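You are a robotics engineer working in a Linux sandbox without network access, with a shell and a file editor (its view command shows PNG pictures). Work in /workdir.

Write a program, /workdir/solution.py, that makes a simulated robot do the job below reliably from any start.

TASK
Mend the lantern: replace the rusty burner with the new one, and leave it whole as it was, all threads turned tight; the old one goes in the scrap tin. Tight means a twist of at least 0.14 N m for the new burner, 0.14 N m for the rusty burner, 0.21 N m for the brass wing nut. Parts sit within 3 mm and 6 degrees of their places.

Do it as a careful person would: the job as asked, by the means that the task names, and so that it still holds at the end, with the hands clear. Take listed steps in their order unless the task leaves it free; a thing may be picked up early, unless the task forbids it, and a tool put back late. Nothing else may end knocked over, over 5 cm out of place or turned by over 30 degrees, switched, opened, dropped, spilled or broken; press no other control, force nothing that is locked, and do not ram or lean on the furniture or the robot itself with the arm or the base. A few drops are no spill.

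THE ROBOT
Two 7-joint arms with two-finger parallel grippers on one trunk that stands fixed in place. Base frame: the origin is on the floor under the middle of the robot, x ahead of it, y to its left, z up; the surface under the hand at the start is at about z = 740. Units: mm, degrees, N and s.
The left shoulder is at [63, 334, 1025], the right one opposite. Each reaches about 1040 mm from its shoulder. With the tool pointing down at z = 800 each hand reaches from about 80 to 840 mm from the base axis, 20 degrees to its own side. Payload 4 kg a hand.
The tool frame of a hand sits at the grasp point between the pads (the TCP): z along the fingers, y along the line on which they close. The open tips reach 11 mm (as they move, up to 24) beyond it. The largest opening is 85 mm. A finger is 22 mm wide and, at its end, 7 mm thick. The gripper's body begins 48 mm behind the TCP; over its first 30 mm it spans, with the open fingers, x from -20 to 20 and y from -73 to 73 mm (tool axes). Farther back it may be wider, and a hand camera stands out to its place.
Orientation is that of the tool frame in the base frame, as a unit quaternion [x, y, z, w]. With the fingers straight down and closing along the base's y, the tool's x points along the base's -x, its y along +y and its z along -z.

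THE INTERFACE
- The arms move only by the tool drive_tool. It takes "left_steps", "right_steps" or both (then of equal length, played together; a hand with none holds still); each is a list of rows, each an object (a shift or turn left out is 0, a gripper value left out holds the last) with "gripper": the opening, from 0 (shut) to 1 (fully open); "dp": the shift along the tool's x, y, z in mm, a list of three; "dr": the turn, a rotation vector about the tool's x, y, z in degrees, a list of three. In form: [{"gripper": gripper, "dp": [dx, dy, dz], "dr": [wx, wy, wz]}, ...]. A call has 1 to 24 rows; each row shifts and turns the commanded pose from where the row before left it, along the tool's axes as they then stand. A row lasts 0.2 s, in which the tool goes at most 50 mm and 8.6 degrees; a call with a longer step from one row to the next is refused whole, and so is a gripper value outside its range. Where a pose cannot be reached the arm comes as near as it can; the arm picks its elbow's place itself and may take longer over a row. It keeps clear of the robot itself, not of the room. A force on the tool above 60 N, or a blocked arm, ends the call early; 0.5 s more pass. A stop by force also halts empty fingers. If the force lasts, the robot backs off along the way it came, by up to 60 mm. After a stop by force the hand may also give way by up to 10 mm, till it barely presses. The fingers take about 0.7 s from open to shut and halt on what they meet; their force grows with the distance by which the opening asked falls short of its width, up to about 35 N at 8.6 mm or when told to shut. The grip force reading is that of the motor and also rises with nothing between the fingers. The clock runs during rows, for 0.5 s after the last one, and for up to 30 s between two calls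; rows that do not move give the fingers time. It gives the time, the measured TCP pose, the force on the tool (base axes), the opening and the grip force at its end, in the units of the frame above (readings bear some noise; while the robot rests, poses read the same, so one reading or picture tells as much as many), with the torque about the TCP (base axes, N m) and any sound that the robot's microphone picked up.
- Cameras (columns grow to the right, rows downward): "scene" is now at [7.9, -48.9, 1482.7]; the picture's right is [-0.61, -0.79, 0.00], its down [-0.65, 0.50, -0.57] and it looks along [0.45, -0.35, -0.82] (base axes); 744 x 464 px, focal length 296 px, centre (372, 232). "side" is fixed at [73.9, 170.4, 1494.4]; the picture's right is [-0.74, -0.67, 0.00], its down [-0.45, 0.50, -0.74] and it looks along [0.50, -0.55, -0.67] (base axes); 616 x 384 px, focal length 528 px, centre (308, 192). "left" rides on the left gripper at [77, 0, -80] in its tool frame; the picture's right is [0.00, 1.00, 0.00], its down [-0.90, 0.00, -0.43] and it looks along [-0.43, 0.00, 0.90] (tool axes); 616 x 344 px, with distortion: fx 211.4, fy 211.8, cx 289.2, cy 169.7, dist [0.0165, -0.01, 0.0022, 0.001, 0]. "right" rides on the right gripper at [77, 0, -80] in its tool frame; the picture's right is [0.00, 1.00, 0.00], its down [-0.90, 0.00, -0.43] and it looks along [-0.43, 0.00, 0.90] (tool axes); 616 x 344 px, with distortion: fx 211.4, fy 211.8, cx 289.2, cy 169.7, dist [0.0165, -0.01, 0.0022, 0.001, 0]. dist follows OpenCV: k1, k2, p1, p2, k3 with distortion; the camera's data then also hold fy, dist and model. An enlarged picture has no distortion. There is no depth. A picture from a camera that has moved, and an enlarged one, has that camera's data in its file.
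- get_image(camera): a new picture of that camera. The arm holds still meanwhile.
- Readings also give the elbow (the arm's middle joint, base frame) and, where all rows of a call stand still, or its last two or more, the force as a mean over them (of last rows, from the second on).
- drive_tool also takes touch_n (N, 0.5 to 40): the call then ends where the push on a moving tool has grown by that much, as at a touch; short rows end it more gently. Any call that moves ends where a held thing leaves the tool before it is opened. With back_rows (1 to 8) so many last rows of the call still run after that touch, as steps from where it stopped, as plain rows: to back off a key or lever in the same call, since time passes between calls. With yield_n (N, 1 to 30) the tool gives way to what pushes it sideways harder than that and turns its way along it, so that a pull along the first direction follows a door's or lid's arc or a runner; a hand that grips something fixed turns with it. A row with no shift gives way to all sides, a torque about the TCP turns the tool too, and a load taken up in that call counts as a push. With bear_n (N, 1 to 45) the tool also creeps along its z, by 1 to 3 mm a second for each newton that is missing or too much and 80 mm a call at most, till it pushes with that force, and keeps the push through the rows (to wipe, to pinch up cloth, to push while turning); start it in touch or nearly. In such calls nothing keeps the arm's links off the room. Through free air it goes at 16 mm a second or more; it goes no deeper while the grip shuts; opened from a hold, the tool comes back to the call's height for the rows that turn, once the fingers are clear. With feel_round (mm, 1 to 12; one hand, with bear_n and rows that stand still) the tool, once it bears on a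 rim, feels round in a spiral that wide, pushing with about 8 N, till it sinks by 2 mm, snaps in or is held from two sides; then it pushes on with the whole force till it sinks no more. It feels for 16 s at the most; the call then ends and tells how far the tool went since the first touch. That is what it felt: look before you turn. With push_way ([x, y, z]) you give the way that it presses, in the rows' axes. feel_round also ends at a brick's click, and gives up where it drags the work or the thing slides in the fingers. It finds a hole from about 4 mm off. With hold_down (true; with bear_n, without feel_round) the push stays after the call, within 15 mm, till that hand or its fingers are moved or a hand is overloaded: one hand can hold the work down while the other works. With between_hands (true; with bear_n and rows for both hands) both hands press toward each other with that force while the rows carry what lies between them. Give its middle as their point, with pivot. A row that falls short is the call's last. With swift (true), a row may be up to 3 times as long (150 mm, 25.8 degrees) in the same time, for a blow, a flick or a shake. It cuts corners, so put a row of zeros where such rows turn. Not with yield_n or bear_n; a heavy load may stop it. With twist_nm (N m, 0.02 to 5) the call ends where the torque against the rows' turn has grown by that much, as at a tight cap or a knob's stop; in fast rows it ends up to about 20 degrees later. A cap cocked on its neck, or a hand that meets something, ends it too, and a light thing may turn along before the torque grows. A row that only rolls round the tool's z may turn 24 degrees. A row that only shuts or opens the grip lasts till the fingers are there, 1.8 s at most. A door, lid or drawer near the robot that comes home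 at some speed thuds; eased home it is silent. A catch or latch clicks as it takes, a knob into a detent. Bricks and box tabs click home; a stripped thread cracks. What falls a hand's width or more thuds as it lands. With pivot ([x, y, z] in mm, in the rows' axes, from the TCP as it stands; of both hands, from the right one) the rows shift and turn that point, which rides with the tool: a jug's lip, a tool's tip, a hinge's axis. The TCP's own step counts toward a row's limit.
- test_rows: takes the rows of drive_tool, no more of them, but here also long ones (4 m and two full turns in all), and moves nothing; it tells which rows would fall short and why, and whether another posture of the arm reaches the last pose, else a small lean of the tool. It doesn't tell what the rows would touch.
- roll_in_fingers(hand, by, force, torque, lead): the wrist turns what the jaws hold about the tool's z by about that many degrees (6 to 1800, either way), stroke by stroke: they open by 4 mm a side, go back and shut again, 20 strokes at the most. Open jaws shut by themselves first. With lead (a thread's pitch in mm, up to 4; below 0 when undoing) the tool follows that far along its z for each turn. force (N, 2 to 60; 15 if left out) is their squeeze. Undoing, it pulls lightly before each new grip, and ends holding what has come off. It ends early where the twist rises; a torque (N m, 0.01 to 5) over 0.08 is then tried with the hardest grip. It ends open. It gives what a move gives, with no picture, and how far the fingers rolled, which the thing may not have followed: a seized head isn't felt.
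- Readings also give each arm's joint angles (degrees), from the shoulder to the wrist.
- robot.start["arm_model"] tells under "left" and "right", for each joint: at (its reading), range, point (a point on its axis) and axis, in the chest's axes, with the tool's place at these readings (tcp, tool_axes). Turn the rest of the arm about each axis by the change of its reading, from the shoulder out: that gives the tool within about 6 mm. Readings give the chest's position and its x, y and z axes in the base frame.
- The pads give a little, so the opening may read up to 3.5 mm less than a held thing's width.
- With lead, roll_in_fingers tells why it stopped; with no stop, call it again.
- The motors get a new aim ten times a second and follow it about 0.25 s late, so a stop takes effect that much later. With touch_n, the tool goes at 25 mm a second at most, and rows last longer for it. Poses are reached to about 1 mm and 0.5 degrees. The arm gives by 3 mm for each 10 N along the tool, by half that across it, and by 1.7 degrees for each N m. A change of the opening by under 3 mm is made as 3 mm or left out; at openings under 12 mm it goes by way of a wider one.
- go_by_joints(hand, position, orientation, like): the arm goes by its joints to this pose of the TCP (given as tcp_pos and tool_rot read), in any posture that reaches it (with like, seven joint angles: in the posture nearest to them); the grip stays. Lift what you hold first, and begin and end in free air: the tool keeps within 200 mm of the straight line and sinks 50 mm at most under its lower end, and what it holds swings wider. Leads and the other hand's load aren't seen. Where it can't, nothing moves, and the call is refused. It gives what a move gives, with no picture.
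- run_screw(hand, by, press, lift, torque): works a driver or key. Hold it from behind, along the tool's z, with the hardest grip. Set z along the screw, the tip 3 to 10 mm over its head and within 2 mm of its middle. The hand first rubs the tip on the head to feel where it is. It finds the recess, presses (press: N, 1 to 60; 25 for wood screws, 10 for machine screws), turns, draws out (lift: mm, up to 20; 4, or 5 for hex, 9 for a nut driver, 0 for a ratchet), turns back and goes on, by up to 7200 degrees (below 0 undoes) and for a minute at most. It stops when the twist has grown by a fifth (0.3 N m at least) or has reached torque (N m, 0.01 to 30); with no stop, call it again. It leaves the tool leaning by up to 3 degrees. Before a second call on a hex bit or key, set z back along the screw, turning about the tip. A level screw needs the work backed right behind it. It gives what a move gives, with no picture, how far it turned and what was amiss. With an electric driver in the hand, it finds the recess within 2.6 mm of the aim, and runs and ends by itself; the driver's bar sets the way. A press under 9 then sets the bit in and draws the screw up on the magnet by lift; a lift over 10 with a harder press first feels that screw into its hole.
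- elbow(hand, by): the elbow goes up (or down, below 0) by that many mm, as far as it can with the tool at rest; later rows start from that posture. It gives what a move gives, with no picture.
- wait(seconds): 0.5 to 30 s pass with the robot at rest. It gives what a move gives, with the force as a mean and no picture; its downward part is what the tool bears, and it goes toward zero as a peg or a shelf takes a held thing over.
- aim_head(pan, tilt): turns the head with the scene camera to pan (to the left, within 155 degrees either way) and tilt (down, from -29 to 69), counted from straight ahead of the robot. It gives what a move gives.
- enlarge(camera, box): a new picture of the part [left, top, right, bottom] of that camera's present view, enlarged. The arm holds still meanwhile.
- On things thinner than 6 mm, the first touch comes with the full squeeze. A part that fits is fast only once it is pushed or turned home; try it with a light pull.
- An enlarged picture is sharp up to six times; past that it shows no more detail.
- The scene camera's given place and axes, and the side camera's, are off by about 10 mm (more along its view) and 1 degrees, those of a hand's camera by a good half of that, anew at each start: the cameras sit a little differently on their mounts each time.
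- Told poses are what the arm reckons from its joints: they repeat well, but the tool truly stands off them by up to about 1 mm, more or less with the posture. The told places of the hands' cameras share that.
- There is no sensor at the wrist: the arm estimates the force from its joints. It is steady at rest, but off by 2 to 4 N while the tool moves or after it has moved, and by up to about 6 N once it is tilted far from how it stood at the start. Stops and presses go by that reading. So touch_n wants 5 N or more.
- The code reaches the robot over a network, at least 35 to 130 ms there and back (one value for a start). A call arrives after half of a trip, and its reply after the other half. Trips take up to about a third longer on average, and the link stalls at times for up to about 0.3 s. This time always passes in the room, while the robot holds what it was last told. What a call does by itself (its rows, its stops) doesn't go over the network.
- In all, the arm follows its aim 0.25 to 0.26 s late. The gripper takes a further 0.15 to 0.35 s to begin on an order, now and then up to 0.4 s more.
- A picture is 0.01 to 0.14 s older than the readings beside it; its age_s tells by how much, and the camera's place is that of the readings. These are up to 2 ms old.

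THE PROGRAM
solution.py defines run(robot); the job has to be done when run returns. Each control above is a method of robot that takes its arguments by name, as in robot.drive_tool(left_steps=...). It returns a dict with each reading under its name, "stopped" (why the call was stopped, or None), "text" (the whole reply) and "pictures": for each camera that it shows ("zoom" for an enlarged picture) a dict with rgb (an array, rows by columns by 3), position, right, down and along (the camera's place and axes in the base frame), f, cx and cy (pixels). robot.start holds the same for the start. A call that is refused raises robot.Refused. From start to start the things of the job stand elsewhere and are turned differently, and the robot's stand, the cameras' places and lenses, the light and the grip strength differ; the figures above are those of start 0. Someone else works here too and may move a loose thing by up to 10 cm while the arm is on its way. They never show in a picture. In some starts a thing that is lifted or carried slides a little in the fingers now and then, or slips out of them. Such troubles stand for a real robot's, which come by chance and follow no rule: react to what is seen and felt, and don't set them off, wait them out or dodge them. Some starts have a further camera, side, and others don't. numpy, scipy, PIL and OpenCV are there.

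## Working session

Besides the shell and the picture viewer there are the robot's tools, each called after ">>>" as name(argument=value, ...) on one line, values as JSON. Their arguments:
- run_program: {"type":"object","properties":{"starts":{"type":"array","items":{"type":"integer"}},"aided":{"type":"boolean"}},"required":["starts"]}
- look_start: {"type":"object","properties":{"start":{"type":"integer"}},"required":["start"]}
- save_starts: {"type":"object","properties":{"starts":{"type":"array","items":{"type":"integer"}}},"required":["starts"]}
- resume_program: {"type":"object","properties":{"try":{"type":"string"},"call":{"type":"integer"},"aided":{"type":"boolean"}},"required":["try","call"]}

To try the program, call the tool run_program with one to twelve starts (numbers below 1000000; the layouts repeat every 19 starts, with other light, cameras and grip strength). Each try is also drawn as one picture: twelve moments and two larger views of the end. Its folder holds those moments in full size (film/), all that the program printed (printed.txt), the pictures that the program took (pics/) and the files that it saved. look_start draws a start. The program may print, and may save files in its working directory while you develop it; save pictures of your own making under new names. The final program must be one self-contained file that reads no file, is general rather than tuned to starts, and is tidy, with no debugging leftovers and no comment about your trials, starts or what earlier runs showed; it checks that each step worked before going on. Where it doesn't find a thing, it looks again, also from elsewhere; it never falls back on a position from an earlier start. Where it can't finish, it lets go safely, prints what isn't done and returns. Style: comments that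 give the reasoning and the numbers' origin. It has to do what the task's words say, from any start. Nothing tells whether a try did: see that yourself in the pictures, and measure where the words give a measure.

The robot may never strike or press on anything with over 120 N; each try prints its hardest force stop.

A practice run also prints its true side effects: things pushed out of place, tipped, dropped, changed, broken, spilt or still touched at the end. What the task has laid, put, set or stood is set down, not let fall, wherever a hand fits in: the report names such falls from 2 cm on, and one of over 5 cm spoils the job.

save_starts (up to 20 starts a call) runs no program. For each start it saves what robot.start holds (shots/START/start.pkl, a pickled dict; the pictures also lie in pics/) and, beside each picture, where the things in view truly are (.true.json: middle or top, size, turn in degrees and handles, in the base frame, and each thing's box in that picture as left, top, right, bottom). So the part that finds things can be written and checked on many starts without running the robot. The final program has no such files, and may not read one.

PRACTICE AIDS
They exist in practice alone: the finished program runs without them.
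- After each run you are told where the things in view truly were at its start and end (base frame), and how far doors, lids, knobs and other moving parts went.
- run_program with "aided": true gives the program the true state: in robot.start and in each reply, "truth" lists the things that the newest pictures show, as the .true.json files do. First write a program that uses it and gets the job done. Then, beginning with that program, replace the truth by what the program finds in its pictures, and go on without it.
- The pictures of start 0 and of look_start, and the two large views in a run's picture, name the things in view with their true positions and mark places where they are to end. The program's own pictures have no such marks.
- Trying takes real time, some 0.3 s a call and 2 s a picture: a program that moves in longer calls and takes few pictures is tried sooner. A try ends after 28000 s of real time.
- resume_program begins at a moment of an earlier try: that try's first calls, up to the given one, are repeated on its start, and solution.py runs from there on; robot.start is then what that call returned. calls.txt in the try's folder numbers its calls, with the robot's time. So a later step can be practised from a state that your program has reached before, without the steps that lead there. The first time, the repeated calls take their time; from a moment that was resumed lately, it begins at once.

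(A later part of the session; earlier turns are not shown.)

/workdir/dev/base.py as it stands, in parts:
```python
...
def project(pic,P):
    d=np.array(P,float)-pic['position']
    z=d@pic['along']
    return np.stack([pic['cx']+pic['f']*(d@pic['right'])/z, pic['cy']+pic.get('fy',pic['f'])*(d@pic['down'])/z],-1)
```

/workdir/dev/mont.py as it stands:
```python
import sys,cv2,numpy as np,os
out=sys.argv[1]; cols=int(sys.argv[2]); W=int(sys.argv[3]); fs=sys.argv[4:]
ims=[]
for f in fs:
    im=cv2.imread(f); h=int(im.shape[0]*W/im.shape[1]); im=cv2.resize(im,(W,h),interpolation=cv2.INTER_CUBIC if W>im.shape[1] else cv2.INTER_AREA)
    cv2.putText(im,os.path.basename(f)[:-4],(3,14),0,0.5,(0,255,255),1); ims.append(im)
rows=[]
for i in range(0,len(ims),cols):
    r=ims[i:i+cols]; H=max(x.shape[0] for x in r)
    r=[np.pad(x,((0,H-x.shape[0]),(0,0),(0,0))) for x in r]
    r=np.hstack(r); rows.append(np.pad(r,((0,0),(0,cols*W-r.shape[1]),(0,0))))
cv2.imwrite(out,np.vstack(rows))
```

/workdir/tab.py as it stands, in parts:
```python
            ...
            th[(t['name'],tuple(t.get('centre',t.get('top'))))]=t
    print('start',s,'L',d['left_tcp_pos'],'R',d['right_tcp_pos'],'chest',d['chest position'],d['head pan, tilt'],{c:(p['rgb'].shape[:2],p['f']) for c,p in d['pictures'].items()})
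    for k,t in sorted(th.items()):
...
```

```bash
cd /workdir/runs/003_start0; ls; cut -c1-170 printed.txt | head -24; cat > /workdir/dev/grid.py <<'E'
import sys,pickle,cv2,numpy as np
sys.path.insert(0,'/workdir/dev')
from base import *
ims=[]
for f,ax in [('g_0_1.pkl',1),('g_0_0.7.pkl',1),('g_0_0.5.pkl',1),('g_0_0.25.pkl',1),('g_0_0.0.pkl',1),('g_90_0.5.pkl',0)]:
    o,pic=pickle.load(open(f,'rb'))
    p=np.array(o['right_tcp_pos']); R=Rot.from_quat(o['right_tool_rot'])
    S=2.5
    zz,yy=np.meshgrid(np.arange(-190,45,1/S),np.arange(-110,110,1/S))
    L=np.zeros(zz.shape+(3,)); L[...,2]=zz; L[...,ax]=yy
    uv=project(pic,p+R.apply(L.reshape(-1,3))).reshape(zz.shape+(2,)).astype(np.float32)
    im=cv2.remap(pic['rgb'][...,::-1].copy(),uv[...,0],uv[...,1],cv2.INTER_LINEAR)
    im=(255*(im/255.)**0.55).astype(np.uint8)
    for z in range(-180,41,20):
        x=int((z+190)*S); cv2.line(im,(x,0),(x,999),(0,200,0),1); cv2.putText(im,str(z),(x+2,12),0,0.4,(0,0,255),1)
    for y in range(-100,101,20):
        x=int((y+110)*S); cv2.line(im,(0,x),(999,x),(0,200,0),1); cv2.putText(im,str(y),(0,x-2),0,0.4,(0,0,255),1)
    cv2.putText(im,f,(300,40),0,0.6,(0,255,255),2)
    ims.append(im)
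cv2.imwrite('/tmp/m.jpg',np.vstack([np.hstack(ims[:3]),np.hstack(ims[3:])]))
E
python3 /workdir/dev/grid.py
```

```text
calls.txt
film
film.png
g_-90_0.5.pkl
g_0_0.0.pkl
g_0_0.25.pkl
g_0_0.5.pkl
g_0_0.7.pkl
g_0_1.pkl
g_180_0.5.pkl
g_90_0.5.pkl
pics
printed.txt
solution.py
 t 4.0 [399.6, 349.9, 1151.0] [ 0.  -0.1  0. ] F [0.0, 0.7, -0.8] T [0.05, -0.22, -0.12] w 85.3 0.0 J [-54.1, 8.7, -59.6, 82.2, 7.6, 93.3, 175.3] stop None
 t 8.6 [520.0, -20.1, 1079.2] [ 83.2  28.9 -37. ] F [-4.7, -2.9, 0.0] T [-0.4, 0.0, -1.47] w 85.3 0.0 J [10.7, 38.2, 15.5, 107.7, -95.3, 93.2, -167.8] stop None
0 t 9.4 [519.7, -20.0, 1080.9] [ 83.5  28.7 -37. ] F [-2.8, -1.2, -0.9] T [-0.2, -0.02, -1.25] w 85.3 0.1 J [11.6, 38.1, 16.8, 107.8, -95.7, 94.0, -167.9] stop None
1 t 10.6 [519.8, -20.1, 1080.5] [ 83.5  28.7 -37. ] F [-2.9, -1.3, -0.8] T [-0.24, -0.01, -1.25] w 85.3 0.0 J [11.5, 38.2, 16.8, 107.8, -95.7, 94.0, -167.9] stop None
0.7 t 12.3 [519.8, -20.1, 1080.6] [ 83.5  28.7 -37. ] F [-2.8, -1.0, -0.8] T [-0.23, -0.03, -1.24] w 59.2 0.0 J [11.5, 38.2, 16.8, 107.8, -95.7, 94.0, -167.9] stop None
0.5 t 13.9 [519.8, -20.1, 1080.6] [ 83.5  28.7 -37. ] F [-2.8, -1.0, -0.7] T [-0.24, -0.02, -1.26] w 42.5 0.1 J [11.5, 38.2, 16.8, 107.8, -95.7, 94.0, -167.9] stop None
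0.25 t 15.6 [519.8, -20.1, 1080.6] [ 83.5  28.7 -37. ] F [-2.9, -1.2, -0.8] T [-0.23, -0.04, -1.26] w 21.1 0.0 J [11.5, 38.2, 16.8, 107.8, -95.7, 94.0, -167.9] stop None
0.0 t 17.3 [519.8, -20.1, 1080.6] [ 83.5  28.7 -37. ] F [-2.9, -0.9, -0.8] T [-0.24, -0.01, -1.26] w 0.0 26.3 J [11.5, 38.2, 16.8, 107.8, -95.7, 94.0, -167.9] stop None
90 t 18.4 [519.7, -20.2, 1080.1] [ 82.3  35.1 -43.3] F [-3.3, -0.5, -0.5] T [-0.27, 0.06, -1.23] w 0.0 26.2 J [5.9, 37.9, 8.5, 107.7, -93.8, 89.6, -175.2] stop None
0.5 t 20.2 [519.8, -20.4, 1080.9] [ 82.2  34.9 -43.4] F [-3.4, -1.3, 0.1] T [-0.4, -0.03, -1.19] w 42.5 0.1 J [5.9, 37.8, 8.5, 107.7, -93.8, 89.6, -175.2] stop None
180 t 21.3 [519.7, -20.1, 1081.0] [ 82.3  35.3 -43.7] F [-3.4, -1.2, -0.5] T [-0.33, 0.14, -1.17] w 42.5 0.0 J [-4.1, 38.2, -6.1, 107.3, -90.0, 81.4, -175.4] stop None
0.5 t 22.5 [519.6, -19.9, 1080.9] [ 82.1  35.3 -43.7] F [-3.2, -1.2, -0.5] T [-0.31, 0.13, -1.14] w 42.5 0.1 J [-4.0, 38.1, -6.1, 107.3, -90.0, 81.4, -175.4] stop None
-90 t 25.8 [520.0, -20.1, 1078.8] [ 79.  -38.5  34.7] F [-3.6, -1.4, 1.0] T [-0.68, -0.05, -1.36] w 42.5 0.1 J [-4.7, 38.1, -7.1, 107.2, -89.5, 80.4, -77.2] stop None
0.5 t 26.9 [520.3, -20.2, 1079.0] [ 79.1 -38.4  34.9] F [-4.1, -1.2, 1.3] T [-0.74, -0.04, -1.34] w 42.5 0.0 J [-4.7, 38.1, -7.1, 107.1, -89.4, 80.4, -77.4] stop None
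 t 33.4 [499.8, -250.9, 1051.5] [-0.1 -0.3 -0.3] F [0.1, 1.8, 0.4] T [-0.21, 0.02, 0.0] w 42.5 0.1 J [44.0, 23.4, 51.1, 83.7, -18.1, 81.1, -172.8] stop None
wait t 35.0 [499.8, -250.5, 1050.9] [-0.2 -0.3 -0.2] F [0.5, 1.9, 0.6] T [-0.21, 0.1, 0.01] w 42.5 0.0 J [44.1, 23.5, 51.1, 83.7, -18.1, 81.2, -172.9] stop None
wait t 36.6 [499.8, -250.5, 1050.9] [-0.2 -0.3 -0.2] F [0.4, 2.0, 0.4] T [-0.24, 0.1, 0.02] w 42.5 0.0 J [44.1, 23.5, 51.1, 83.7, -18.1, 81.2, -172.9] stop None
wait t 38.1 [499.8, -250.5, 1050.9] [-0.2 -0.5 -0.2] F [0.5, 1.9, 0.7] T [-0.21, 0.12, 0.02] w 42.5 0.1 J [44.1, 23.5, 51.1, 83.7, -18.1, 81.2, -172.9] stop None
[0, 0, 0] t 39.0 [499.8, -250.5, 1050.9] [-0.2 -0.5 -0.2] F [0.5, 2.0, 0.6] T [-0.23, 0.08, 0.01] w 42.5 0.2 J [44.1, 23.5, 51.1, 83.7, -18.1, 81.2, -172.9] stop None
[1, 0, 0] t 39.7 [498.8, -250.2, 1050.7] [-0.2 -0.5 -0.3] F [0.3, 2.1, 0.4] T [-0.28, -0.02, 0.04] w 42.5 0.0 J [44.3, 23.3, 51.2, 83.9, -18.0, 81.0, -173.0] stop None
[1, 0, 0] t 40.5 [497.7, -249.9, 1050.8] [-0.2 -0.5 -0.3] F [2.1, 1.9, 0.1] T [-0.27, 0.3, -0.04] w 42.5 0.2 J [44.5, 23.2, 51.2, 84.0, -17.9, 81.0, -173.1] stop None
[0.3, 0, 0] t 41.3 [497.7, -249.9, 1050.8] [-0.2 -0.5 -0.2] F [2.1, 2.0, 0.2] T [-0.29, 0.29, -0.03] w 42.5 0.1 J [44.5, 23.2, 51.2, 84.0, -17.9, 81.0, -173.1] stop None
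[0.3, 0, 0] t 42.1 [497.7, -249.9, 1050.8] [-0.2 -0.3 -0.2] F [2.0, 1.9, 0.2] T [-0.28, 0.29, -0.04] w 42.5 0.2 J [44.5, 23.2, 51.2, 84.0, -17.9, 81.0, -173.1] stop None
[0.3, 0, 0] t 42.9 [497.7, -249.9, 1050.8] [-0.2 -0.3 -0.2] F [2.2, 2.0, 0.1] T [-0.3, 0.31, -0.03] w 42.5 0.0 J [44.5, 23.2, 51.2, 84.0, -17.9, 81.0, -173.1] stop None
```

View /tmp/m.jpg

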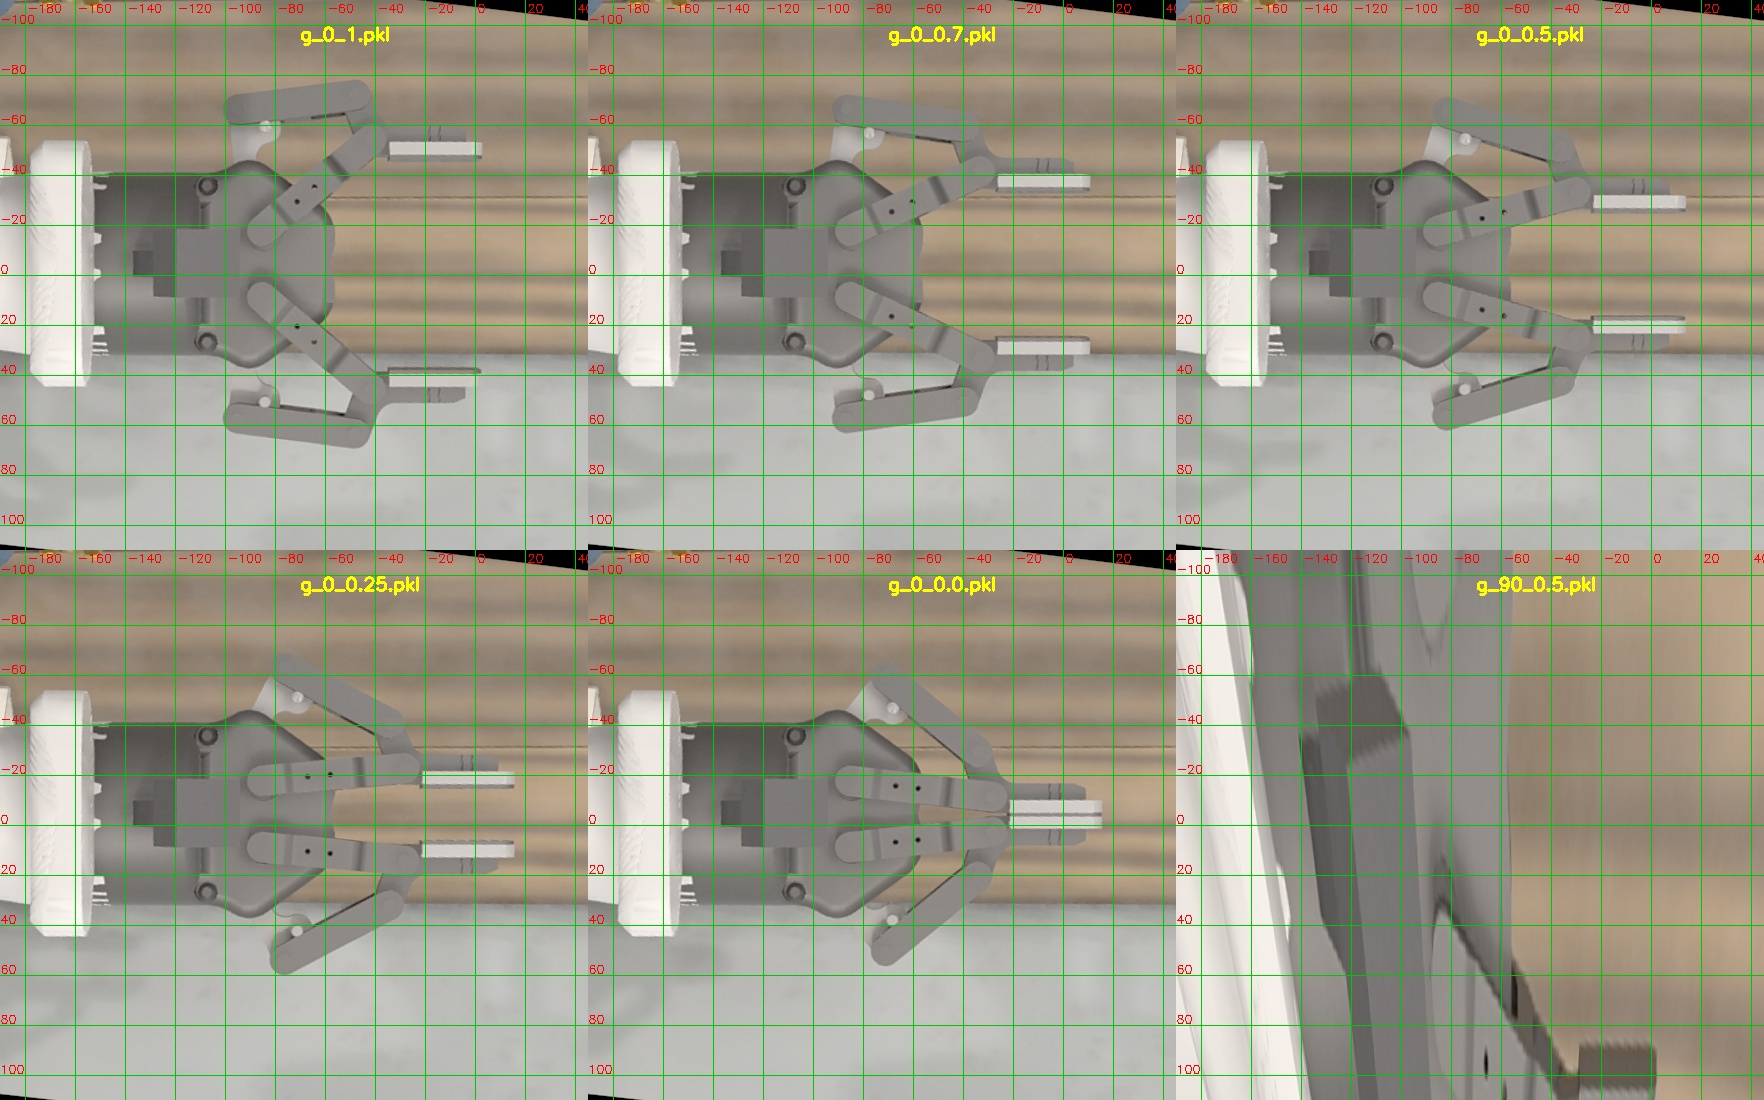

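```bash
cd /workdir; cat > dev/base.py <<'E'
import numpy as np, math, cv2, pickle
from scipy.spatial.transform import Rotation as Rot

def down(yaw=0.0):
    return (Rot.from_euler('z', yaw, degrees=True) * Rot.from_quat([0,1,0,0]))
def yaw_of(R):
    y=R.apply([0,1,0]); return math.degrees(math.atan2(-y[0],y[1]))
def f1(v): return '['+' '.join('%.1f'%x for x in v)+']'
def f2(v): return '['+' '.join('%.2f'%x for x in v)+']'
class Arm:
    def __init__(s, bot, h):
        s.b=bot; s.h=h; s.sync()
    def get(s,k): return s.b.last[s.h+'_'+k]
    @property
    def pos(s): return np.array(s.get('tcp_pos'),float)
    @property
    def rot(s): return Rot.from_quat(s.get('tool_rot'))
    @property
    def j7(s): return s.get('joint angles')[6]
    def sync(s): s.p=s.pos; s.R=s.rot
    def drive(s,rows,**k):
        for i in range(0,len(rows),24):
            part=rows[i:i+24]
            o=s.b.call('drive_tool',**{s.h+'_steps':part},**k)
            for r in part:
                s.p=s.p+s.R.apply(r.get('dp',[0,0,0])); s.R=s.R*Rot.from_rotvec(r.get('dr',[0,0,0]),degrees=True)
            if o['stopped'] or 'bear_n' in k or 'yield_n' in k: s.sync()
            if o['stopped']: break
        return o
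    def rows(s,p,R=None,step=40.,turn=8.,grip=None,spin=None):
        R=s.R if R is None else R
        p=np.array(p,float)
        if spin is None: rv=(s.R.inv()*R).as_rotvec(degrees=True)
        else: rv=np.array([0,0,-spin])
        n=max(1,int(math.ceil(max(np.linalg.norm(p-s.p)/step,np.linalg.norm(rv)/turn))))
        out=[]; Rc=s.R
        for i in range(n):
            row={'dp':Rc.inv().apply((p-s.p)/n).tolist(),'dr':(rv/n).tolist()}
            if grip is not None: row['gripper']=grip/85.
            out.append(row); Rc=Rc*Rot.from_rotvec(rv/n,degrees=True)
        return out
    def move(s,p,R=None,step=40.,turn=8.,grip=None,spin=None,**k):
        return s.drive(s.rows(p,R,step,turn,grip,spin),**k)
    def by(s,d,**k): return s.move(s.p+np.array(d,float),**k)
    def spin(s,deg,dz=0,turn=8,**k):
        n=int(math.ceil(abs(deg)/turn))
        return s.drive([{'dr':[0,0,-deg/n],'dp':[0,0,-dz/n]} if dz else {'dr':[0,0,-deg/n]}]*n,**k)
    def grip(s,w,n=1):
        return s.drive([{'gripper':w/85.}]*n)
    def show(s,tag='',names=()):
        o=s.b.last; z=s.rot.apply([0,0,1])
        t=''
        for x in o.get('truth',[]):
            if any(n in x['name'] for n in names) and 'centre' in x: t+=' |%s %s y%s t%s'%(x['name'].split()[-1],' '.join('%g'%v for v in x['centre']),x['yaw'],x['tilt'])
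        known=('left_','right_','chest','head','t','stopped','text','truth','pictures')
        ex={k:v for k,v in o.items() if not (k.startswith(known[:4]) or k in known[4:] or 'joints allow' in k)}
        print(tag,'t%.0f'%o['t'],f1(s.pos),'y%.1f'%yaw_of(s.rot),'l',f1(np.degrees(z[:2])),'F',f1(s.get('wrist_force')),'T',f2(s.get('wrist_torque')),'w',s.get('width'),s.get('grasp_force'),'J7',s.j7,o['stopped'] or '',ex or '',t)
class Bot:
    def __init__(s, robot):
        s.r = robot; s.last = robot.start
        s.L=Arm(s,'left'); s.R=Arm(s,'right')
    def call(s, name, **k):
        o = getattr(s.r, name)(**k)
        if 'left_tcp_pos' in o: s.last = o
        return o
    def zoom(s,cam,P,half,asp=1.3):
        pic=s.r.get_image(camera=cam)['pictures'][cam]
        u,v=project(pic,P)
        return s.r.enlarge(camera=cam,box=[int(u-half*asp),int(v-half),int(u+half*asp),int(v+half)])['pictures']['zoom']
def project(pic,P):
    d=np.array(P,float)-pic['position']
    z=d@pic['along']
    return np.stack([pic['cx']+pic['f']*(d@pic['right'])/z, pic['cy']+pic.get('fy',pic['f'])*(d@pic['down'])/z],-1)
E
cat dev/base.py > solution.py; cat >> solution.py <<'E'
def run(robot):
    b=Bot(robot); A=b.R; N=('nut','tank')
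    b.L.move([400,300,1150])
    P=np.array([514,-331.,0])
    # wings along world -95; tool y must be across them: tool y = yaw+90
    A.move(P+[0,0,1000],spin=85,grip=26); A.show('above',N)
    A.move(P+[0,0,940]); A.show('above',N)
    robot.get_image(camera='right')
    A.move(P+[0,0,914],step=10); A.show('at',N)
    b.zoom('side',P+[0,0,900],50); b.zoom('right',P+[0,0,896],50)
    A.grip(0); A.show('grip',N)
    for i in range(5):
        A.spin(4,turn=2); A.show('s',N)
    for i in range(10):
        A.spin(17); A.show('s',N)
        if i==3: b.zoom('side',P+[0,0,900],50)
    b.zoom('side',P+[0,0,900],50); b.zoom('right',P+[0,0,896],50)
    A.grip(26); A.show('open',N)
    A.by([0,0,30]); A.show('up',N)
E
```

```text
(no output)
```

>>> run_program(starts=[0], aided=true)

```text
start 0: the program ran to its end; ended at 29 s after 33 calls; force stops 0; side effects: none; picture: runs/004_start0/film.png
truly, at the start (base frame, mm): lantern tank middle [519.0, -271.0, 820.0], turned -95.0 degrees; globe cup middle [519.0, -271.0, 805.0], turned -95.0 degrees; glass globe middle [519.0, -271.0, 842.0], turned -95.0 degrees; lantern hood middle [519.0, -271.0, 913.0], turned -95.0 degrees; new burner middle [530.0, -48.0, 759.0], turned -162.0 degrees; brass wing nut middle [524.0, -211.0, 896.0], turned -95.0 degrees; brass wing nut middle [514.0, -331.0, 896.0], turned -95.0 degrees; rusty burner middle [519.0, -271.0, 802.0], turned -95.0 degrees; scrap tin top [575.0, -450.0, 744.0], turned -90.0 degrees
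truly, at the end (base frame, mm): lantern tank middle [519.0, -272.0, 820.0], turned -95.0 degrees; globe cup middle [519.0, -272.0, 805.0], turned -95.0 degrees; glass globe middle [519.0, -272.0, 842.0], turned -95.0 degrees; lantern hood middle [519.0, -272.0, 913.0], turned -95.0 degrees; new burner middle [530.0, -48.0, 759.0], turned -162.0 degrees; brass wing nut middle [523.0, -212.0, 896.0], turned -95.0 degrees; brass wing nut middle [514.0, -332.0, 897.0], turned 95.0 degrees; rusty burner middle [519.0, -272.0, 802.0], turned -95.0 degrees; scrap tin top [575.0, -450.0, 744.0], turned -90.0 degrees; scrap tin middle [575.0, -450.0, 757.0], turned -90.0 degrees; fork bracket middle [510.0, 292.0, 802.0], turned -90.0 degrees; lantern leaflet middle [835.0, -544.0, 873.0], turned -96.0 degrees; fork bracket middle [585.0, 292.0, 802.0], turned -90.0 degrees
 -330.8 914.2] y105.0 l [0.0 0.0] F [-1.2 1.5 0.8] T [-0.29 -0.18 -0.01] w 13.9 34.5 J7 -84.8    |tank 518 -271 820 y-95.0 t0 |nut 524 -211 896 y-95.0 t0 |nut 513 -331 896 y-75.0 t0
s t16 [513.7 -330.7 914.3] y122.1 l [0.1 -0.1] F [-0.7 1.6 1.5] T [-0.23 -0.11 -0.11] w 13.9 35.2 J7 -70.8    |tank 518 -271 820 y-95.0 t0 |nut 524 -211 896 y-95.0 t0 |nut 513 -331 896 y-58.0 t0
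s t17 [513.8 -330.6 914.3] y139.1 l [0.1 -0.0] F [-0.3 1.4 -0.1] T [-0.20 -0.14 -0.07] w 13.9 34.7 J7 -55.9    |tank 518 -271 820 y-95.0 t0 |nut 523 -211 896 y-95.0 t0 |nut 513 -331 896 y-41.0 t0
s t18 [513.8 -330.6 914.4] y155.9 l [0.1 -0.0] F [0.5 2.0 1.2] T [-0.19 0.02 0.11] w 13.9 34.8 J7 -41.3    |tank 518 -271 820 y-95.0 t0 |nut 523 -211 896 y-95.0 t0 |nut 513 -331 896 y-24.0 t0
s t20 [513.8 -330.4 914.4] y173.1 l [0.1 -0.0] F [-1.1 1.8 1.4] T [-0.26 -0.11 0.05] w 13.9 34.3 J7 -27.3    |tank 518 -271 820 y-95.0 t0 |nut 523 -211 896 y-95.0 t0 |nut 513 -331 896 y-7.0 t0
s t21 [513.5 -330.8 914.4] y-169.9 l [0.2 0.0] F [1.0 2.1 0.5] T [-0.21 -0.05 -0.05] w 13.9 34.7 J7 -12.5    |tank 518 -272 820 y-95.0 t0 |nut 524 -212 896 y-95.0 t0 |nut 513 -331 896 y10.0 t0
s t22 [513.4 -330.7 914.5] y-152.7 l [0.2 0.1] F [0.1 1.1 0.4] T [-0.19 0.06 -0.11] w 13.9 34.7 J7 1.3    |tank 518 -272 820 y-95.0 t0 |nut 524 -212 896 y-95.0 t0 |nut 513 -331 896 y27.0 t0
s t23 [513.4 -330.6 914.5] y-136.0 l [0.2 0.1] F [-0.7 1.5 0.0] T [-0.13 -0.08 0.04] w 13.9 34.6 J7 15.6    |tank 518 -272 820 y-95.0 t0 |nut 524 -212 896 y-95.0 t0 |nut 513 -331 896 y44.0 t0
s t24 [513.3 -330.6 914.6] y-118.8 l [0.2 0.1] F [-0.5 1.4 -0.1] T [-0.19 -0.01 -0.12] w 13.9 35.0 J7 30.3    |tank 518 -272 820 y-95.0 t0 |nut 524 -212 896 y-95.0 t0 |nut 513 -331 896 y61.0 t0
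s t26 [514.0 -331.1 914.6] y-101.8 l [0.1 0.1] F [-1.5 1.1 2.2] T [-0.15 -0.23 -0.05] w 13.9 35.3 J7 44.2    |tank 519 -272 820 y-95.0 t0 |nut 523 -212 896 y-95.0 t0 |nut 514 -332 896 y78.0 t0
s t27 [513.9 -331.1 914.6] y-85.1 l [0.2 0.1] F [-0.4 1.0 -0.2] T [-0.24 -0.05 -0.05] w 13.9 34.7 J7 58.7    |tank 519 -272 820 y-95.0 t0 |nut 523 -212 896 y-95.0 t0 |nut 514 -332 897 y95.0 t0
open t28 [513.9 -331.1 914.6] y-84.9 l [0.2 0.1] F [-0.6 1.3 -0.1] T [-0.24 -0.10 -0.02] w 25.5 0.1 J7 58.8    |tank 519 -272 820 y-95.0 t0 |nut 523 -212 896 y-95.0 t0 |nut 514 -332 897 y95.0 t0
up t29 [513.0 -331.1 944.2] y-84.9 l [0.2 0.1] F [-1.0 -0.6 -2.9] T [0.05 -0.20 0.03] w 25.5 0.0 J7 60.1    |tank 519 -272 820 y-95.0 t0 |nut 523 -212 896 y-95.0 t0 |nut 514 -332 897 y95.0 t0
```

```bash
cd /workdir/runs/004_start0; cut -c1-220 printed.txt | head -9; cd pics;  python3 /workdir/dev/mont.py /tmp/m.jpg 3 600 $(ls *_right.png | sed -n 2p) *zoom.png
```

```text
above t6 [513.7 -331.1 1000.1] y85.1 l [0.1 0.1] F [-0.8 -0.2 -0.3] T [0.02 -0.13 0.04] w 25.8 0.1 J7 -100.3    |tank 519 -271 820 y-95.0 t0 |nut 524 -211 896 y-95.0 t0 |nut 514 -331 896 y-95.0 t0
above t7 [513.5 -331.0 940.2] y85.1 l [0.1 -0.1] F [0.0 1.4 -0.9] T [-0.23 -0.04 0.14] w 25.8 0.2 J7 -101.9    |tank 519 -271 820 y-95.0 t0 |nut 524 -211 896 y-95.0 t0 |nut 514 -331 896 y-95.0 t0
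at t8 [513.5 -330.7 914.3] y85.1 l [0.0 0.0] F [-0.6 0.2 0.8] T [-0.07 -0.03 0.01] w 25.8 0.1 J7 -102.4    |tank 519 -271 820 y-95.0 t0 |nut 524 -211 896 y-95.0 t0 |nut 514 -331 896 y-95.0 t0
grip t10 [513.5 -330.8 914.2] y85.1 l [0.1 -0.1] F [-0.4 0.2 0.9] T [-0.08 -0.03 -0.05] w 13.9 34.8 J7 -102.4    |tank 518 -271 820 y-95.0 t0 |nut 524 -211 896 y-95.0 t0 |nut 513 -331 896 y-95.0 t0
s t11 [513.5 -330.8 914.2] y89.2 l [0.0 0.0] F [-0.3 0.6 1.7] T [-0.16 -0.05 0.12] w 13.9 35.1 J7 -98.8    |tank 518 -271 820 y-95.0 t0 |nut 524 -211 896 y-95.0 t0 |nut 513 -331 896 y-91.0 t0
s t12 [513.6 -330.8 914.2] y93.1 l [0.0 0.0] F [-1.2 1.9 1.4] T [-0.38 -0.18 -0.05] w 13.9 35.3 J7 -95.3    |tank 518 -271 820 y-95.0 t0 |nut 524 -211 896 y-95.0 t0 |nut 513 -331 896 y-87.0 t0
s t13 [513.6 -330.8 914.2] y97.0 l [0.0 0.0] F [-0.4 -0.3 1.1] T [-0.07 -0.03 0.00] w 13.9 34.8 J7 -91.9    |tank 518 -271 820 y-95.0 t0 |nut 524 -211 896 y-95.0 t0 |nut 513 -331 896 y-83.0 t0
s t14 [513.6 -330.8 914.2] y100.7 l [0.0 0.0] F [-0.2 1.0 1.7] T [-0.22 -0.07 0.01] w 13.9 34.6 J7 -88.6    |tank 518 -271 820 y-95.0 t0 |nut 524 -211 896 y-95.0 t0 |nut 513 -331 896 y-79.0 t0
s t15 [513.6 -330.8 914.2] y105.0 l [0.0 0.0] F [-1.2 1.5 0.8] T [-0.29 -0.18 -0.01] w 13.9 34.5 J7 -84.8    |tank 518 -271 820 y-95.0 t0 |nut 524 -211 896 y-95.0 t0 |nut 513 -331 896 y-75.0 t0
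```

View /tmp/m.jpg

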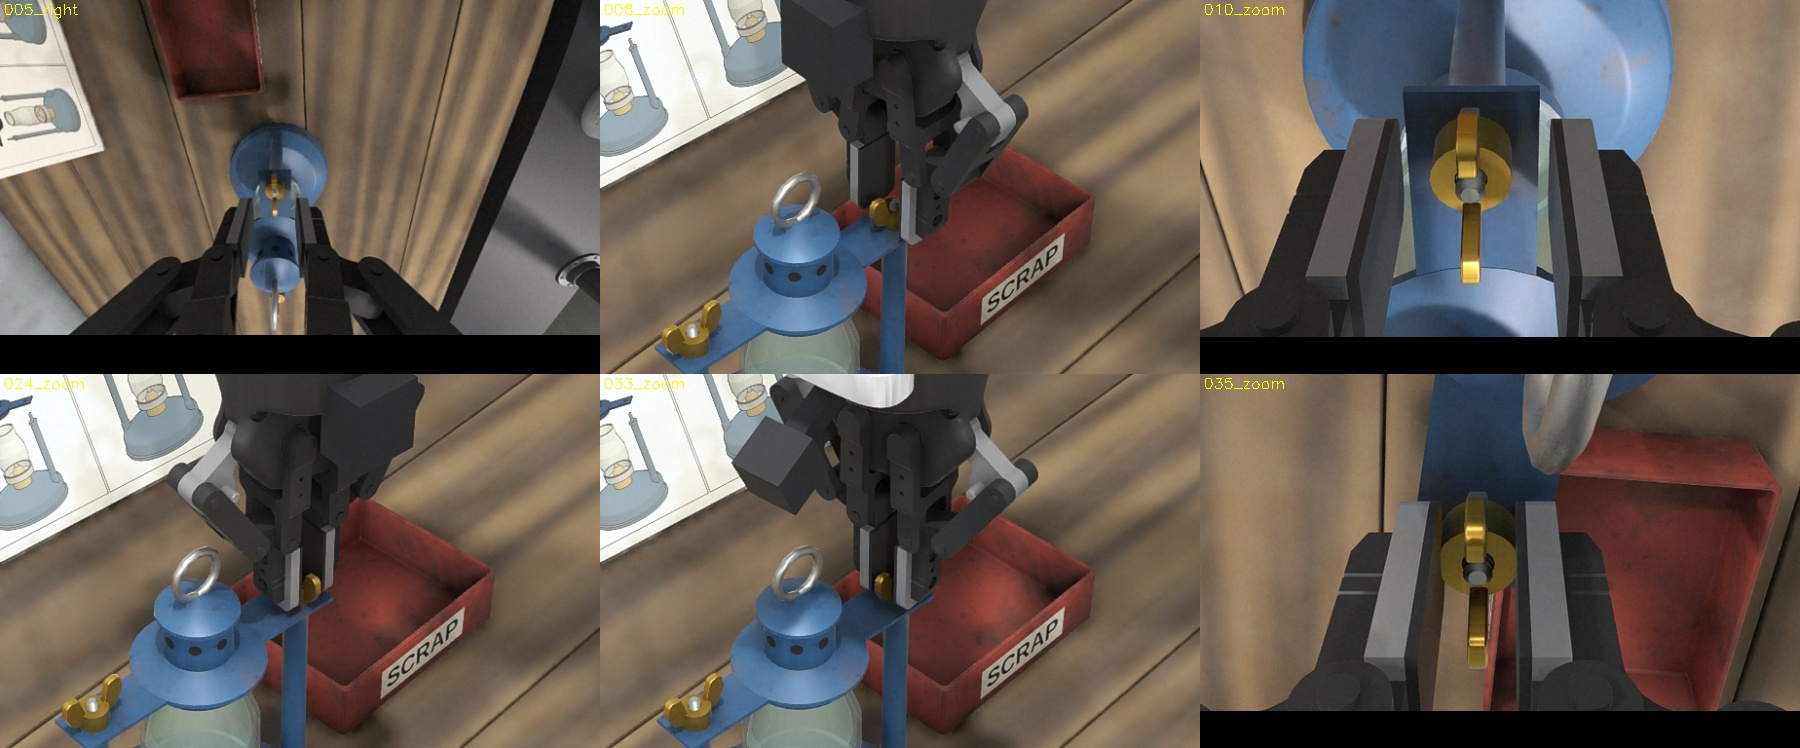

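```bash
cd /workdir; cat dev/base.py > solution.py; cat >> solution.py <<'E'
def run(robot):
    b=Bot(robot); A=b.R; N=('nut','tank')
    b.L.move([400,300,1150])
    P=np.array([514,-331.,0])
    A.move(P+[0,0,1000],spin=85,grip=26)
    A.move(P+[0,0,940])
    A.move(P+[0,0,914],step=10); A.show('at',N)
    z=914
    for i in range(18):
        A.grip(0)
        A.spin(180,dz=0.5); A.show('s%d'%i,N)
        A.grip(36); A.spin(-180,turn=20)
    b.zoom('right',P+[0,0,896],50)
    A.show('x',N)
    P=np.array([524,-211.,0])
    A.by([0,0,70]); A.move(P+[0,0,990],grip=26); A.spin(90);A.spin(90); A.move(P+[0,0,914]); A.show('at',N)
    o=b.call('roll_in_fingers',hand='right',by=-360,lead=-1.0,force=30); A.show('roll',N); print(o['text'][:300])
E
```

```text
(no output)
```

>>> run_program(starts=[0], aided=true)

```text
start 0: the program ran to its end; ended at 224 s after 84 calls; force stops 0; side effects: lantern hood is still touched; picture: runs/005_start0/film.png
truly, at the start (base frame, mm): lantern tank middle [519.0, -271.0, 820.0], turned -95.0 degrees; globe cup middle [519.0, -271.0, 805.0], turned -95.0 degrees; glass globe middle [519.0, -271.0, 842.0], turned -95.0 degrees; lantern hood middle [519.0, -271.0, 913.0], turned -95.0 degrees; new burner middle [530.0, -48.0, 759.0], turned -162.0 degrees; brass wing nut middle [524.0, -211.0, 896.0], turned -95.0 degrees; brass wing nut middle [514.0, -331.0, 896.0], turned -95.0 degrees; rusty burner middle [519.0, -271.0, 802.0], turned -95.0 degrees; scrap tin top [575.0, -450.0, 744.0], turned -90.0 degrees
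truly, at the end (base frame, mm): lantern tank middle [544.0, -281.0, 820.0], turned -67.0 degrees; globe cup middle [544.0, -281.0, 805.0], turned -67.0 degrees; glass globe middle [546.0, -281.0, 842.0], turned -67.0 degrees; lantern hood middle [544.0, -281.0, 913.0], turned -67.0 degrees; new burner middle [530.0, -48.0, 759.0], turned -162.0 degrees; brass wing nut middle [520.0, -226.0, 896.0], turned -67.0 degrees; brass wing nut middle [567.0, -336.0, 896.0], turned 112.0 degrees; rusty burner middle [544.0, -281.0, 802.0], turned -67.0 degrees; scrap tin top [575.0, -450.0, 744.0], turned -90.0 degrees; scrap tin middle [575.0, -450.0, 757.0], turned -90.0 degrees; fork bracket middle [510.0, 292.0, 802.0], turned -90.0 degrees; fork bracket middle [585.0, 292.0, 802.0], turned -90.0 degrees
0 914.3] y-93.9 l [0.0 0.0] F [-0.3 1.5 0.1] T [-0.23 -0.09 -0.11] w 0.0 27.8 J7 125.6    |tank 552 -285 820 y-78.0 t0 |nut 539 -227 896 y-78.0 t0 |nut 564 -344 896 y100.0 t0
s11 t140 [513.7 -331.0 914.1] y-93.8 l [-0.0 -0.2] F [-1.3 0.4 -0.5] T [0.05 -0.31 -0.05] w 0.0 28.3 J7 127.0    |tank 552 -285 820 y-78.0 t0 |nut 539 -227 896 y-78.0 t0 |nut 564 -344 896 y101.0 t0
s12 t152 [514.1 -330.8 914.2] y-93.9 l [-0.0 -0.2] F [0.9 2.1 -1.1] T [-0.38 0.02 0.02] w 0.0 27.8 J7 124.8    |tank 552 -285 820 y-78.0 t0 |nut 539 -227 896 y-78.0 t0 |nut 564 -344 896 y101.0 t0
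s13 t163 [513.7 -331.3 914.0] y-93.6 l [0.0 0.0] F [-0.5 0.7 -0.2] T [-0.05 -0.15 0.03] w 0.0 28.6 J7 126.8    |tank 552 -285 820 y-78.0 t0 |nut 539 -227 896 y-78.0 t0 |nut 565 -344 896 y101.0 t0
s14 t174 [513.7 -330.8 914.5] y-93.7 l [-0.2 0.0] F [-0.1 2.8 -1.0] T [-0.36 -0.06 -0.02] w 0.0 27.7 J7 127.8    |tank 552 -286 820 y-78.0 t0 |nut 539 -227 896 y-78.0 t0 |nut 565 -344 896 y101.0 t0
s15 t186 [513.2 -331.2 914.1] y-93.3 l [0.0 0.0] F [-0.8 2.3 -0.1] T [-0.39 -0.04 -0.10] w 0.0 27.8 J7 126.2    |tank 552 -286 820 y-78.0 t0 |nut 539 -227 896 y-78.0 t0 |nut 565 -344 896 y101.0 t0
s16 t197 [514.0 -331.2 914.1] y-93.2 l [0.1 -0.1] F [0.2 1.3 0.4] T [-0.23 0.03 0.04] w 0.0 28.5 J7 127.5    |tank 552 -286 820 y-78.0 t0 |nut 539 -227 896 y-78.0 t0 |nut 565 -344 896 y101.0 t0
s17 t209 [513.7 -331.3 914.1] y-93.5 l [-0.0 -0.2] F [-0.5 1.7 -0.2] T [-0.31 -0.12 -0.15] w 0.0 27.8 J7 125.0    |tank 552 -286 820 y-78.0 t0 |nut 539 -227 896 y-78.0 t0 |nut 565 -344 896 y101.0 t0
x t214 [513.1 -331.6 913.6] y86.6 l [0.1 -0.1] F [-0.3 1.9 -0.9] T [-0.34 -0.11 -0.07] w 36.0 0.0 J7 -34.9    |tank 552 -286 820 y-78.0 t0 |nut 539 -227 896 y-78.0 t0 |nut 565 -344 896 y101.0 t0
at t223 [522.9 -210.9 911.7] y-93.2 l [0.6 -0.3] F [4.7 1.6 8.8] T [-0.38 0.34 -0.06] w 30.9 3.4 J7 104.5    |tank 543 -282 821 y-69.0 t1 |nut 521 -226 896 y-68.0 t1 |nut 564 -337 898 y110.0 t1
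roll t224 [521.5 -210.8 910.3] y-93.1 l [0.1 -0.1] F [1.0 2.0 0.1] T [-0.35 0.24 0.14] w 29.2 21.1 J7 104.6 the grip shut on nothing {'fingers rolled': 0.0, 'strokes': 0}  |tank 544 -281 820 y-67.0 t0 |nut 520 -226 896 y-67.0 t0 |nut 567 -336 896 y112.0 t0
t: 224.4
left_tcp_pos: [401.1, 300.0, 1150.1]
left_tool_rot: [0.0, 1.0, 0.0, 0.0]
left_wrist_force: [1.5, 1.1, 0.7]
left_wrist_torque: [-0.1, 0.09, -0.14]
left_width: 85.3
left_grasp_force: 0.0
left_joint angles: [5.0, 3.9, 0.2, 83.4, 0.0, 92.7, 175.2]
left_elbow: [89.0, 333.1, 1444.9]
right_tcp_pos
```

```bash
cd /workdir/runs/005*; cut -c1-250 printed.txt | sed 's/ l \[[^]]*\]//; s/|tank//' | head -14
```

```text
at t8 [513.3 -331.0 914.0] y85.1 F [0.0 0.7 0.8] T [-0.16 0.04 0.07] w 25.8 0.1 J7 -102.4     519 -271 820 y-95.0 t0 |nut 524 -211 896 y-95.0 t0 |nut 514 -331 896 y-95.0 t0
s0 t15 [513.9 -331.3 914.4] y-94.9 F [-0.2 0.4 0.9] T [0.00 0.01 0.14] w 13.9 34.9 J7 50.1     518 -272 820 y-95.0 t0 |nut 523 -212 896 y-95.0 t0 |nut 514 -332 896 y85.0 t0
s1 t27 [513.8 -330.9 913.8] y-94.6 F [-1.2 1.8 1.1] T [-0.33 -0.14 0.05] w 0.0 27.9 J7 97.8     548 -283 820 y-80.0 t0 |nut 538 -224 896 y-80.0 t0 |nut 558 -342 896 y98.0 t0
s2 t38 [513.6 -330.8 914.0] y-94.6 F [1.0 0.9 -0.1] T [-0.14 0.20 0.09] w 0.0 28.2 J7 108.7     550 -284 820 y-79.0 t0 |nut 539 -225 896 y-79.0 t0 |nut 561 -343 896 y99.0 t0
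s3 t49 [514.0 -330.9 913.9] y-94.5 F [0.5 1.4 -0.4] T [-0.26 0.15 -0.04] w 0.0 28.1 J7 115.6     550 -284 820 y-79.0 t0 |nut 539 -225 896 y-79.0 t0 |nut 561 -343 896 y99.0 t0
s4 t61 [514.0 -331.0 914.1] y-94.5 F [0.3 1.4 -1.6] T [-0.14 0.12 -0.03] w 0.0 28.6 J7 116.8     550 -284 820 y-79.0 t0 |nut 539 -225 896 y-79.0 t0 |nut 561 -343 896 y99.0 t0
s5 t72 [513.9 -330.9 914.0] y-94.6 F [-1.4 1.2 0.3] T [-0.17 -0.29 -0.04] w 0.0 28.3 J7 117.9     551 -285 820 y-79.0 t0 |nut 539 -226 896 y-78.0 t0 |nut 563 -344 896 y100.0 t0
s6 t84 [513.8 -330.6 914.2] y-94.3 F [0.4 0.4 0.3] T [-0.09 -0.01 -0.04] w 0.0 27.5 J7 119.3     551 -285 820 y-78.0 t0 |nut 539 -226 896 y-78.0 t0 |nut 563 -344 896 y100.0 t0
s7 t95 [513.7 -331.6 913.9] y-94.3 F [-0.2 0.9 -0.8] T [-0.14 -0.20 0.01] w 0.0 27.7 J7 121.2     551 -285 820 y-78.0 t0 |nut 539 -226 896 y-78.0 t0 |nut 563 -344 896 y100.0 t0
s8 t106 [513.5 -331.7 914.1] y-94.1 F [0.2 1.1 0.0] T [-0.09 -0.03 0.05] w 0.0 27.6 J7 122.8     551 -285 820 y-78.0 t0 |nut 539 -226 896 y-78.0 t0 |nut 564 -344 896 y100.0 t0
s9 t118 [513.9 -331.2 914.7] y-93.9 F [0.3 0.5 0.0] T [-0.13 0.13 -0.05] w 0.0 28.1 J7 124.2     552 -285 820 y-78.0 t0 |nut 539 -227 896 y-78.0 t0 |nut 564 -344 896 y100.0 t0
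s10 t129 [513.5 -331.0 914.3] y-93.9 F [-0.3 1.5 0.1] T [-0.23 -0.09 -0.11] w 0.0 27.8 J7 125.6     552 -285 820 y-78.0 t0 |nut 539 -227 896 y-78.0 t0 |nut 564 -344 896 y100.0 t0
s11 t140 [513.7 -331.0 914.1] y-93.8 F [-1.3 0.4 -0.5] T [0.05 -0.31 -0.05] w 0.0 28.3 J7 127.0     552 -285 820 y-78.0 t0 |nut 539 -227 896 y-78.0 t0 |nut 564 -344 896 y101.0 t0
s12 t152 [514.1 -330.8 914.2] y-93.9 F [0.9 2.1 -1.1] T [-0.38 0.02 0.02] w 0.0 27.8 J7 124.8     552 -285 820 y-78.0 t0 |nut 539 -227 896 y-78.0 t0 |nut 564 -344 896 y101.0 t0
```

```bash
cd /workdir; python3 - <<'E'
s=open('dev/base.py').read()
s=s.replace('''        out=[]; Rc=s.R
        for i in range(n):
            row={'dp':Rc.inv().apply((p-s.p)/n).tolist(),'dr':(rv/n).tolist()}
            if grip is not None: row['gripper']=grip/85.
            out.append(row); Rc=Rc*Rot.from_rotvec(rv/n,degrees=True)
''','''        out=[]; Rc=s.R; pc=s.p
        for i in range(1,n+1):
            dp=np.round(Rc.inv().apply(s.p+(p-s.p)*i/n-pc),1)
            dr=np.round((Rc.inv()*s.R*Rot.from_rotvec(rv*i/n,degrees=True)).as_rotvec(degrees=True),2)
            row={'dp':dp.tolist(),'dr':dr.tolist()}
            if grip is not None: row['gripper']=grip/85.
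            out.append(row); pc=pc+Rc.apply(dp); Rc=Rc*Rot.from_rotvec(dr,degrees=True)
''')
s=s.replace('''        n=int(math.ceil(abs(deg)/turn))
        return s.drive([{'dr':[0,0,-deg/n],'dp':[0,0,-dz/n]} if dz else {'dr':[0,0,-deg/n]}]*n,**k)
''','''        return s.move(s.p+[0,0,dz],spin=deg,turn=turn,**k)
''')
s+='''def truth(b,name,near=None):
    c=[x for x in b.last['truth'] if name in x['name'] and 'centre' in x]
    if near is not None: c.sort(key=lambda x:np.linalg.norm(np.array(x['centre'][:2])-near[:2]))
    return np.array(c[0]['centre'],float),c[0]['yaw']
'''
open('dev/base.py','w').write(s)
E
cat dev/base.py > solution.py; cat >> solution.py <<'E'
def run(robot):
    b=Bot(robot); A=b.R; N=('nut',)
    b.L.move([400,300,1150])
    P=np.array([514,-331.,0])
    A.move(P+[0,0,1000],spin=85,grip=24)
    for i in range(36):
        c,y=truth(b,'nut',P)
        P=c*[1,1,0]
        A.move(c+[0,0,38]); A.move(c+[0,0,18])
        A.grip(0)
        A.spin(180,turn=22.5); A.show('s%d'%i,N); print('   el',A.get('elbow'))
        if i>=4 and i%2==1:
            A.by([0,0,2]); A.show('   pull',N)
            c2,_=truth(b,'nut',P); o,_=truth(b,'nut',np.array([524,-211.]))
            tk=[x for x in b.last['truth'] if 'tank' in x['name']][0]; print('   ',tk['centre'],tk['tilt'])
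            if c2[2]-c[2]>=2 and tk['tilt']==0 and tk['centre'][2]==820 and A.get('wrist_force')[2]>-1 and i>8: 
                A.by([0,0,3]); A.show('   pull2',N)
                tk=[x for x in b.last['truth'] if 'tank' in x['name']][0]; print('   ',tk['centre'],tk['tilt'])
                if tk['tilt']==0: break
                A.by([0,0,-3])
            A.by([0,0,-2])
        A.grip(24); A.by([0,0,20]); A.spin(-180,turn=22.5)
    b.zoom('right',P+[0,0,900],50); b.zoom('side',P+[0,0,900],30)
E
```

```text
(no output)
```

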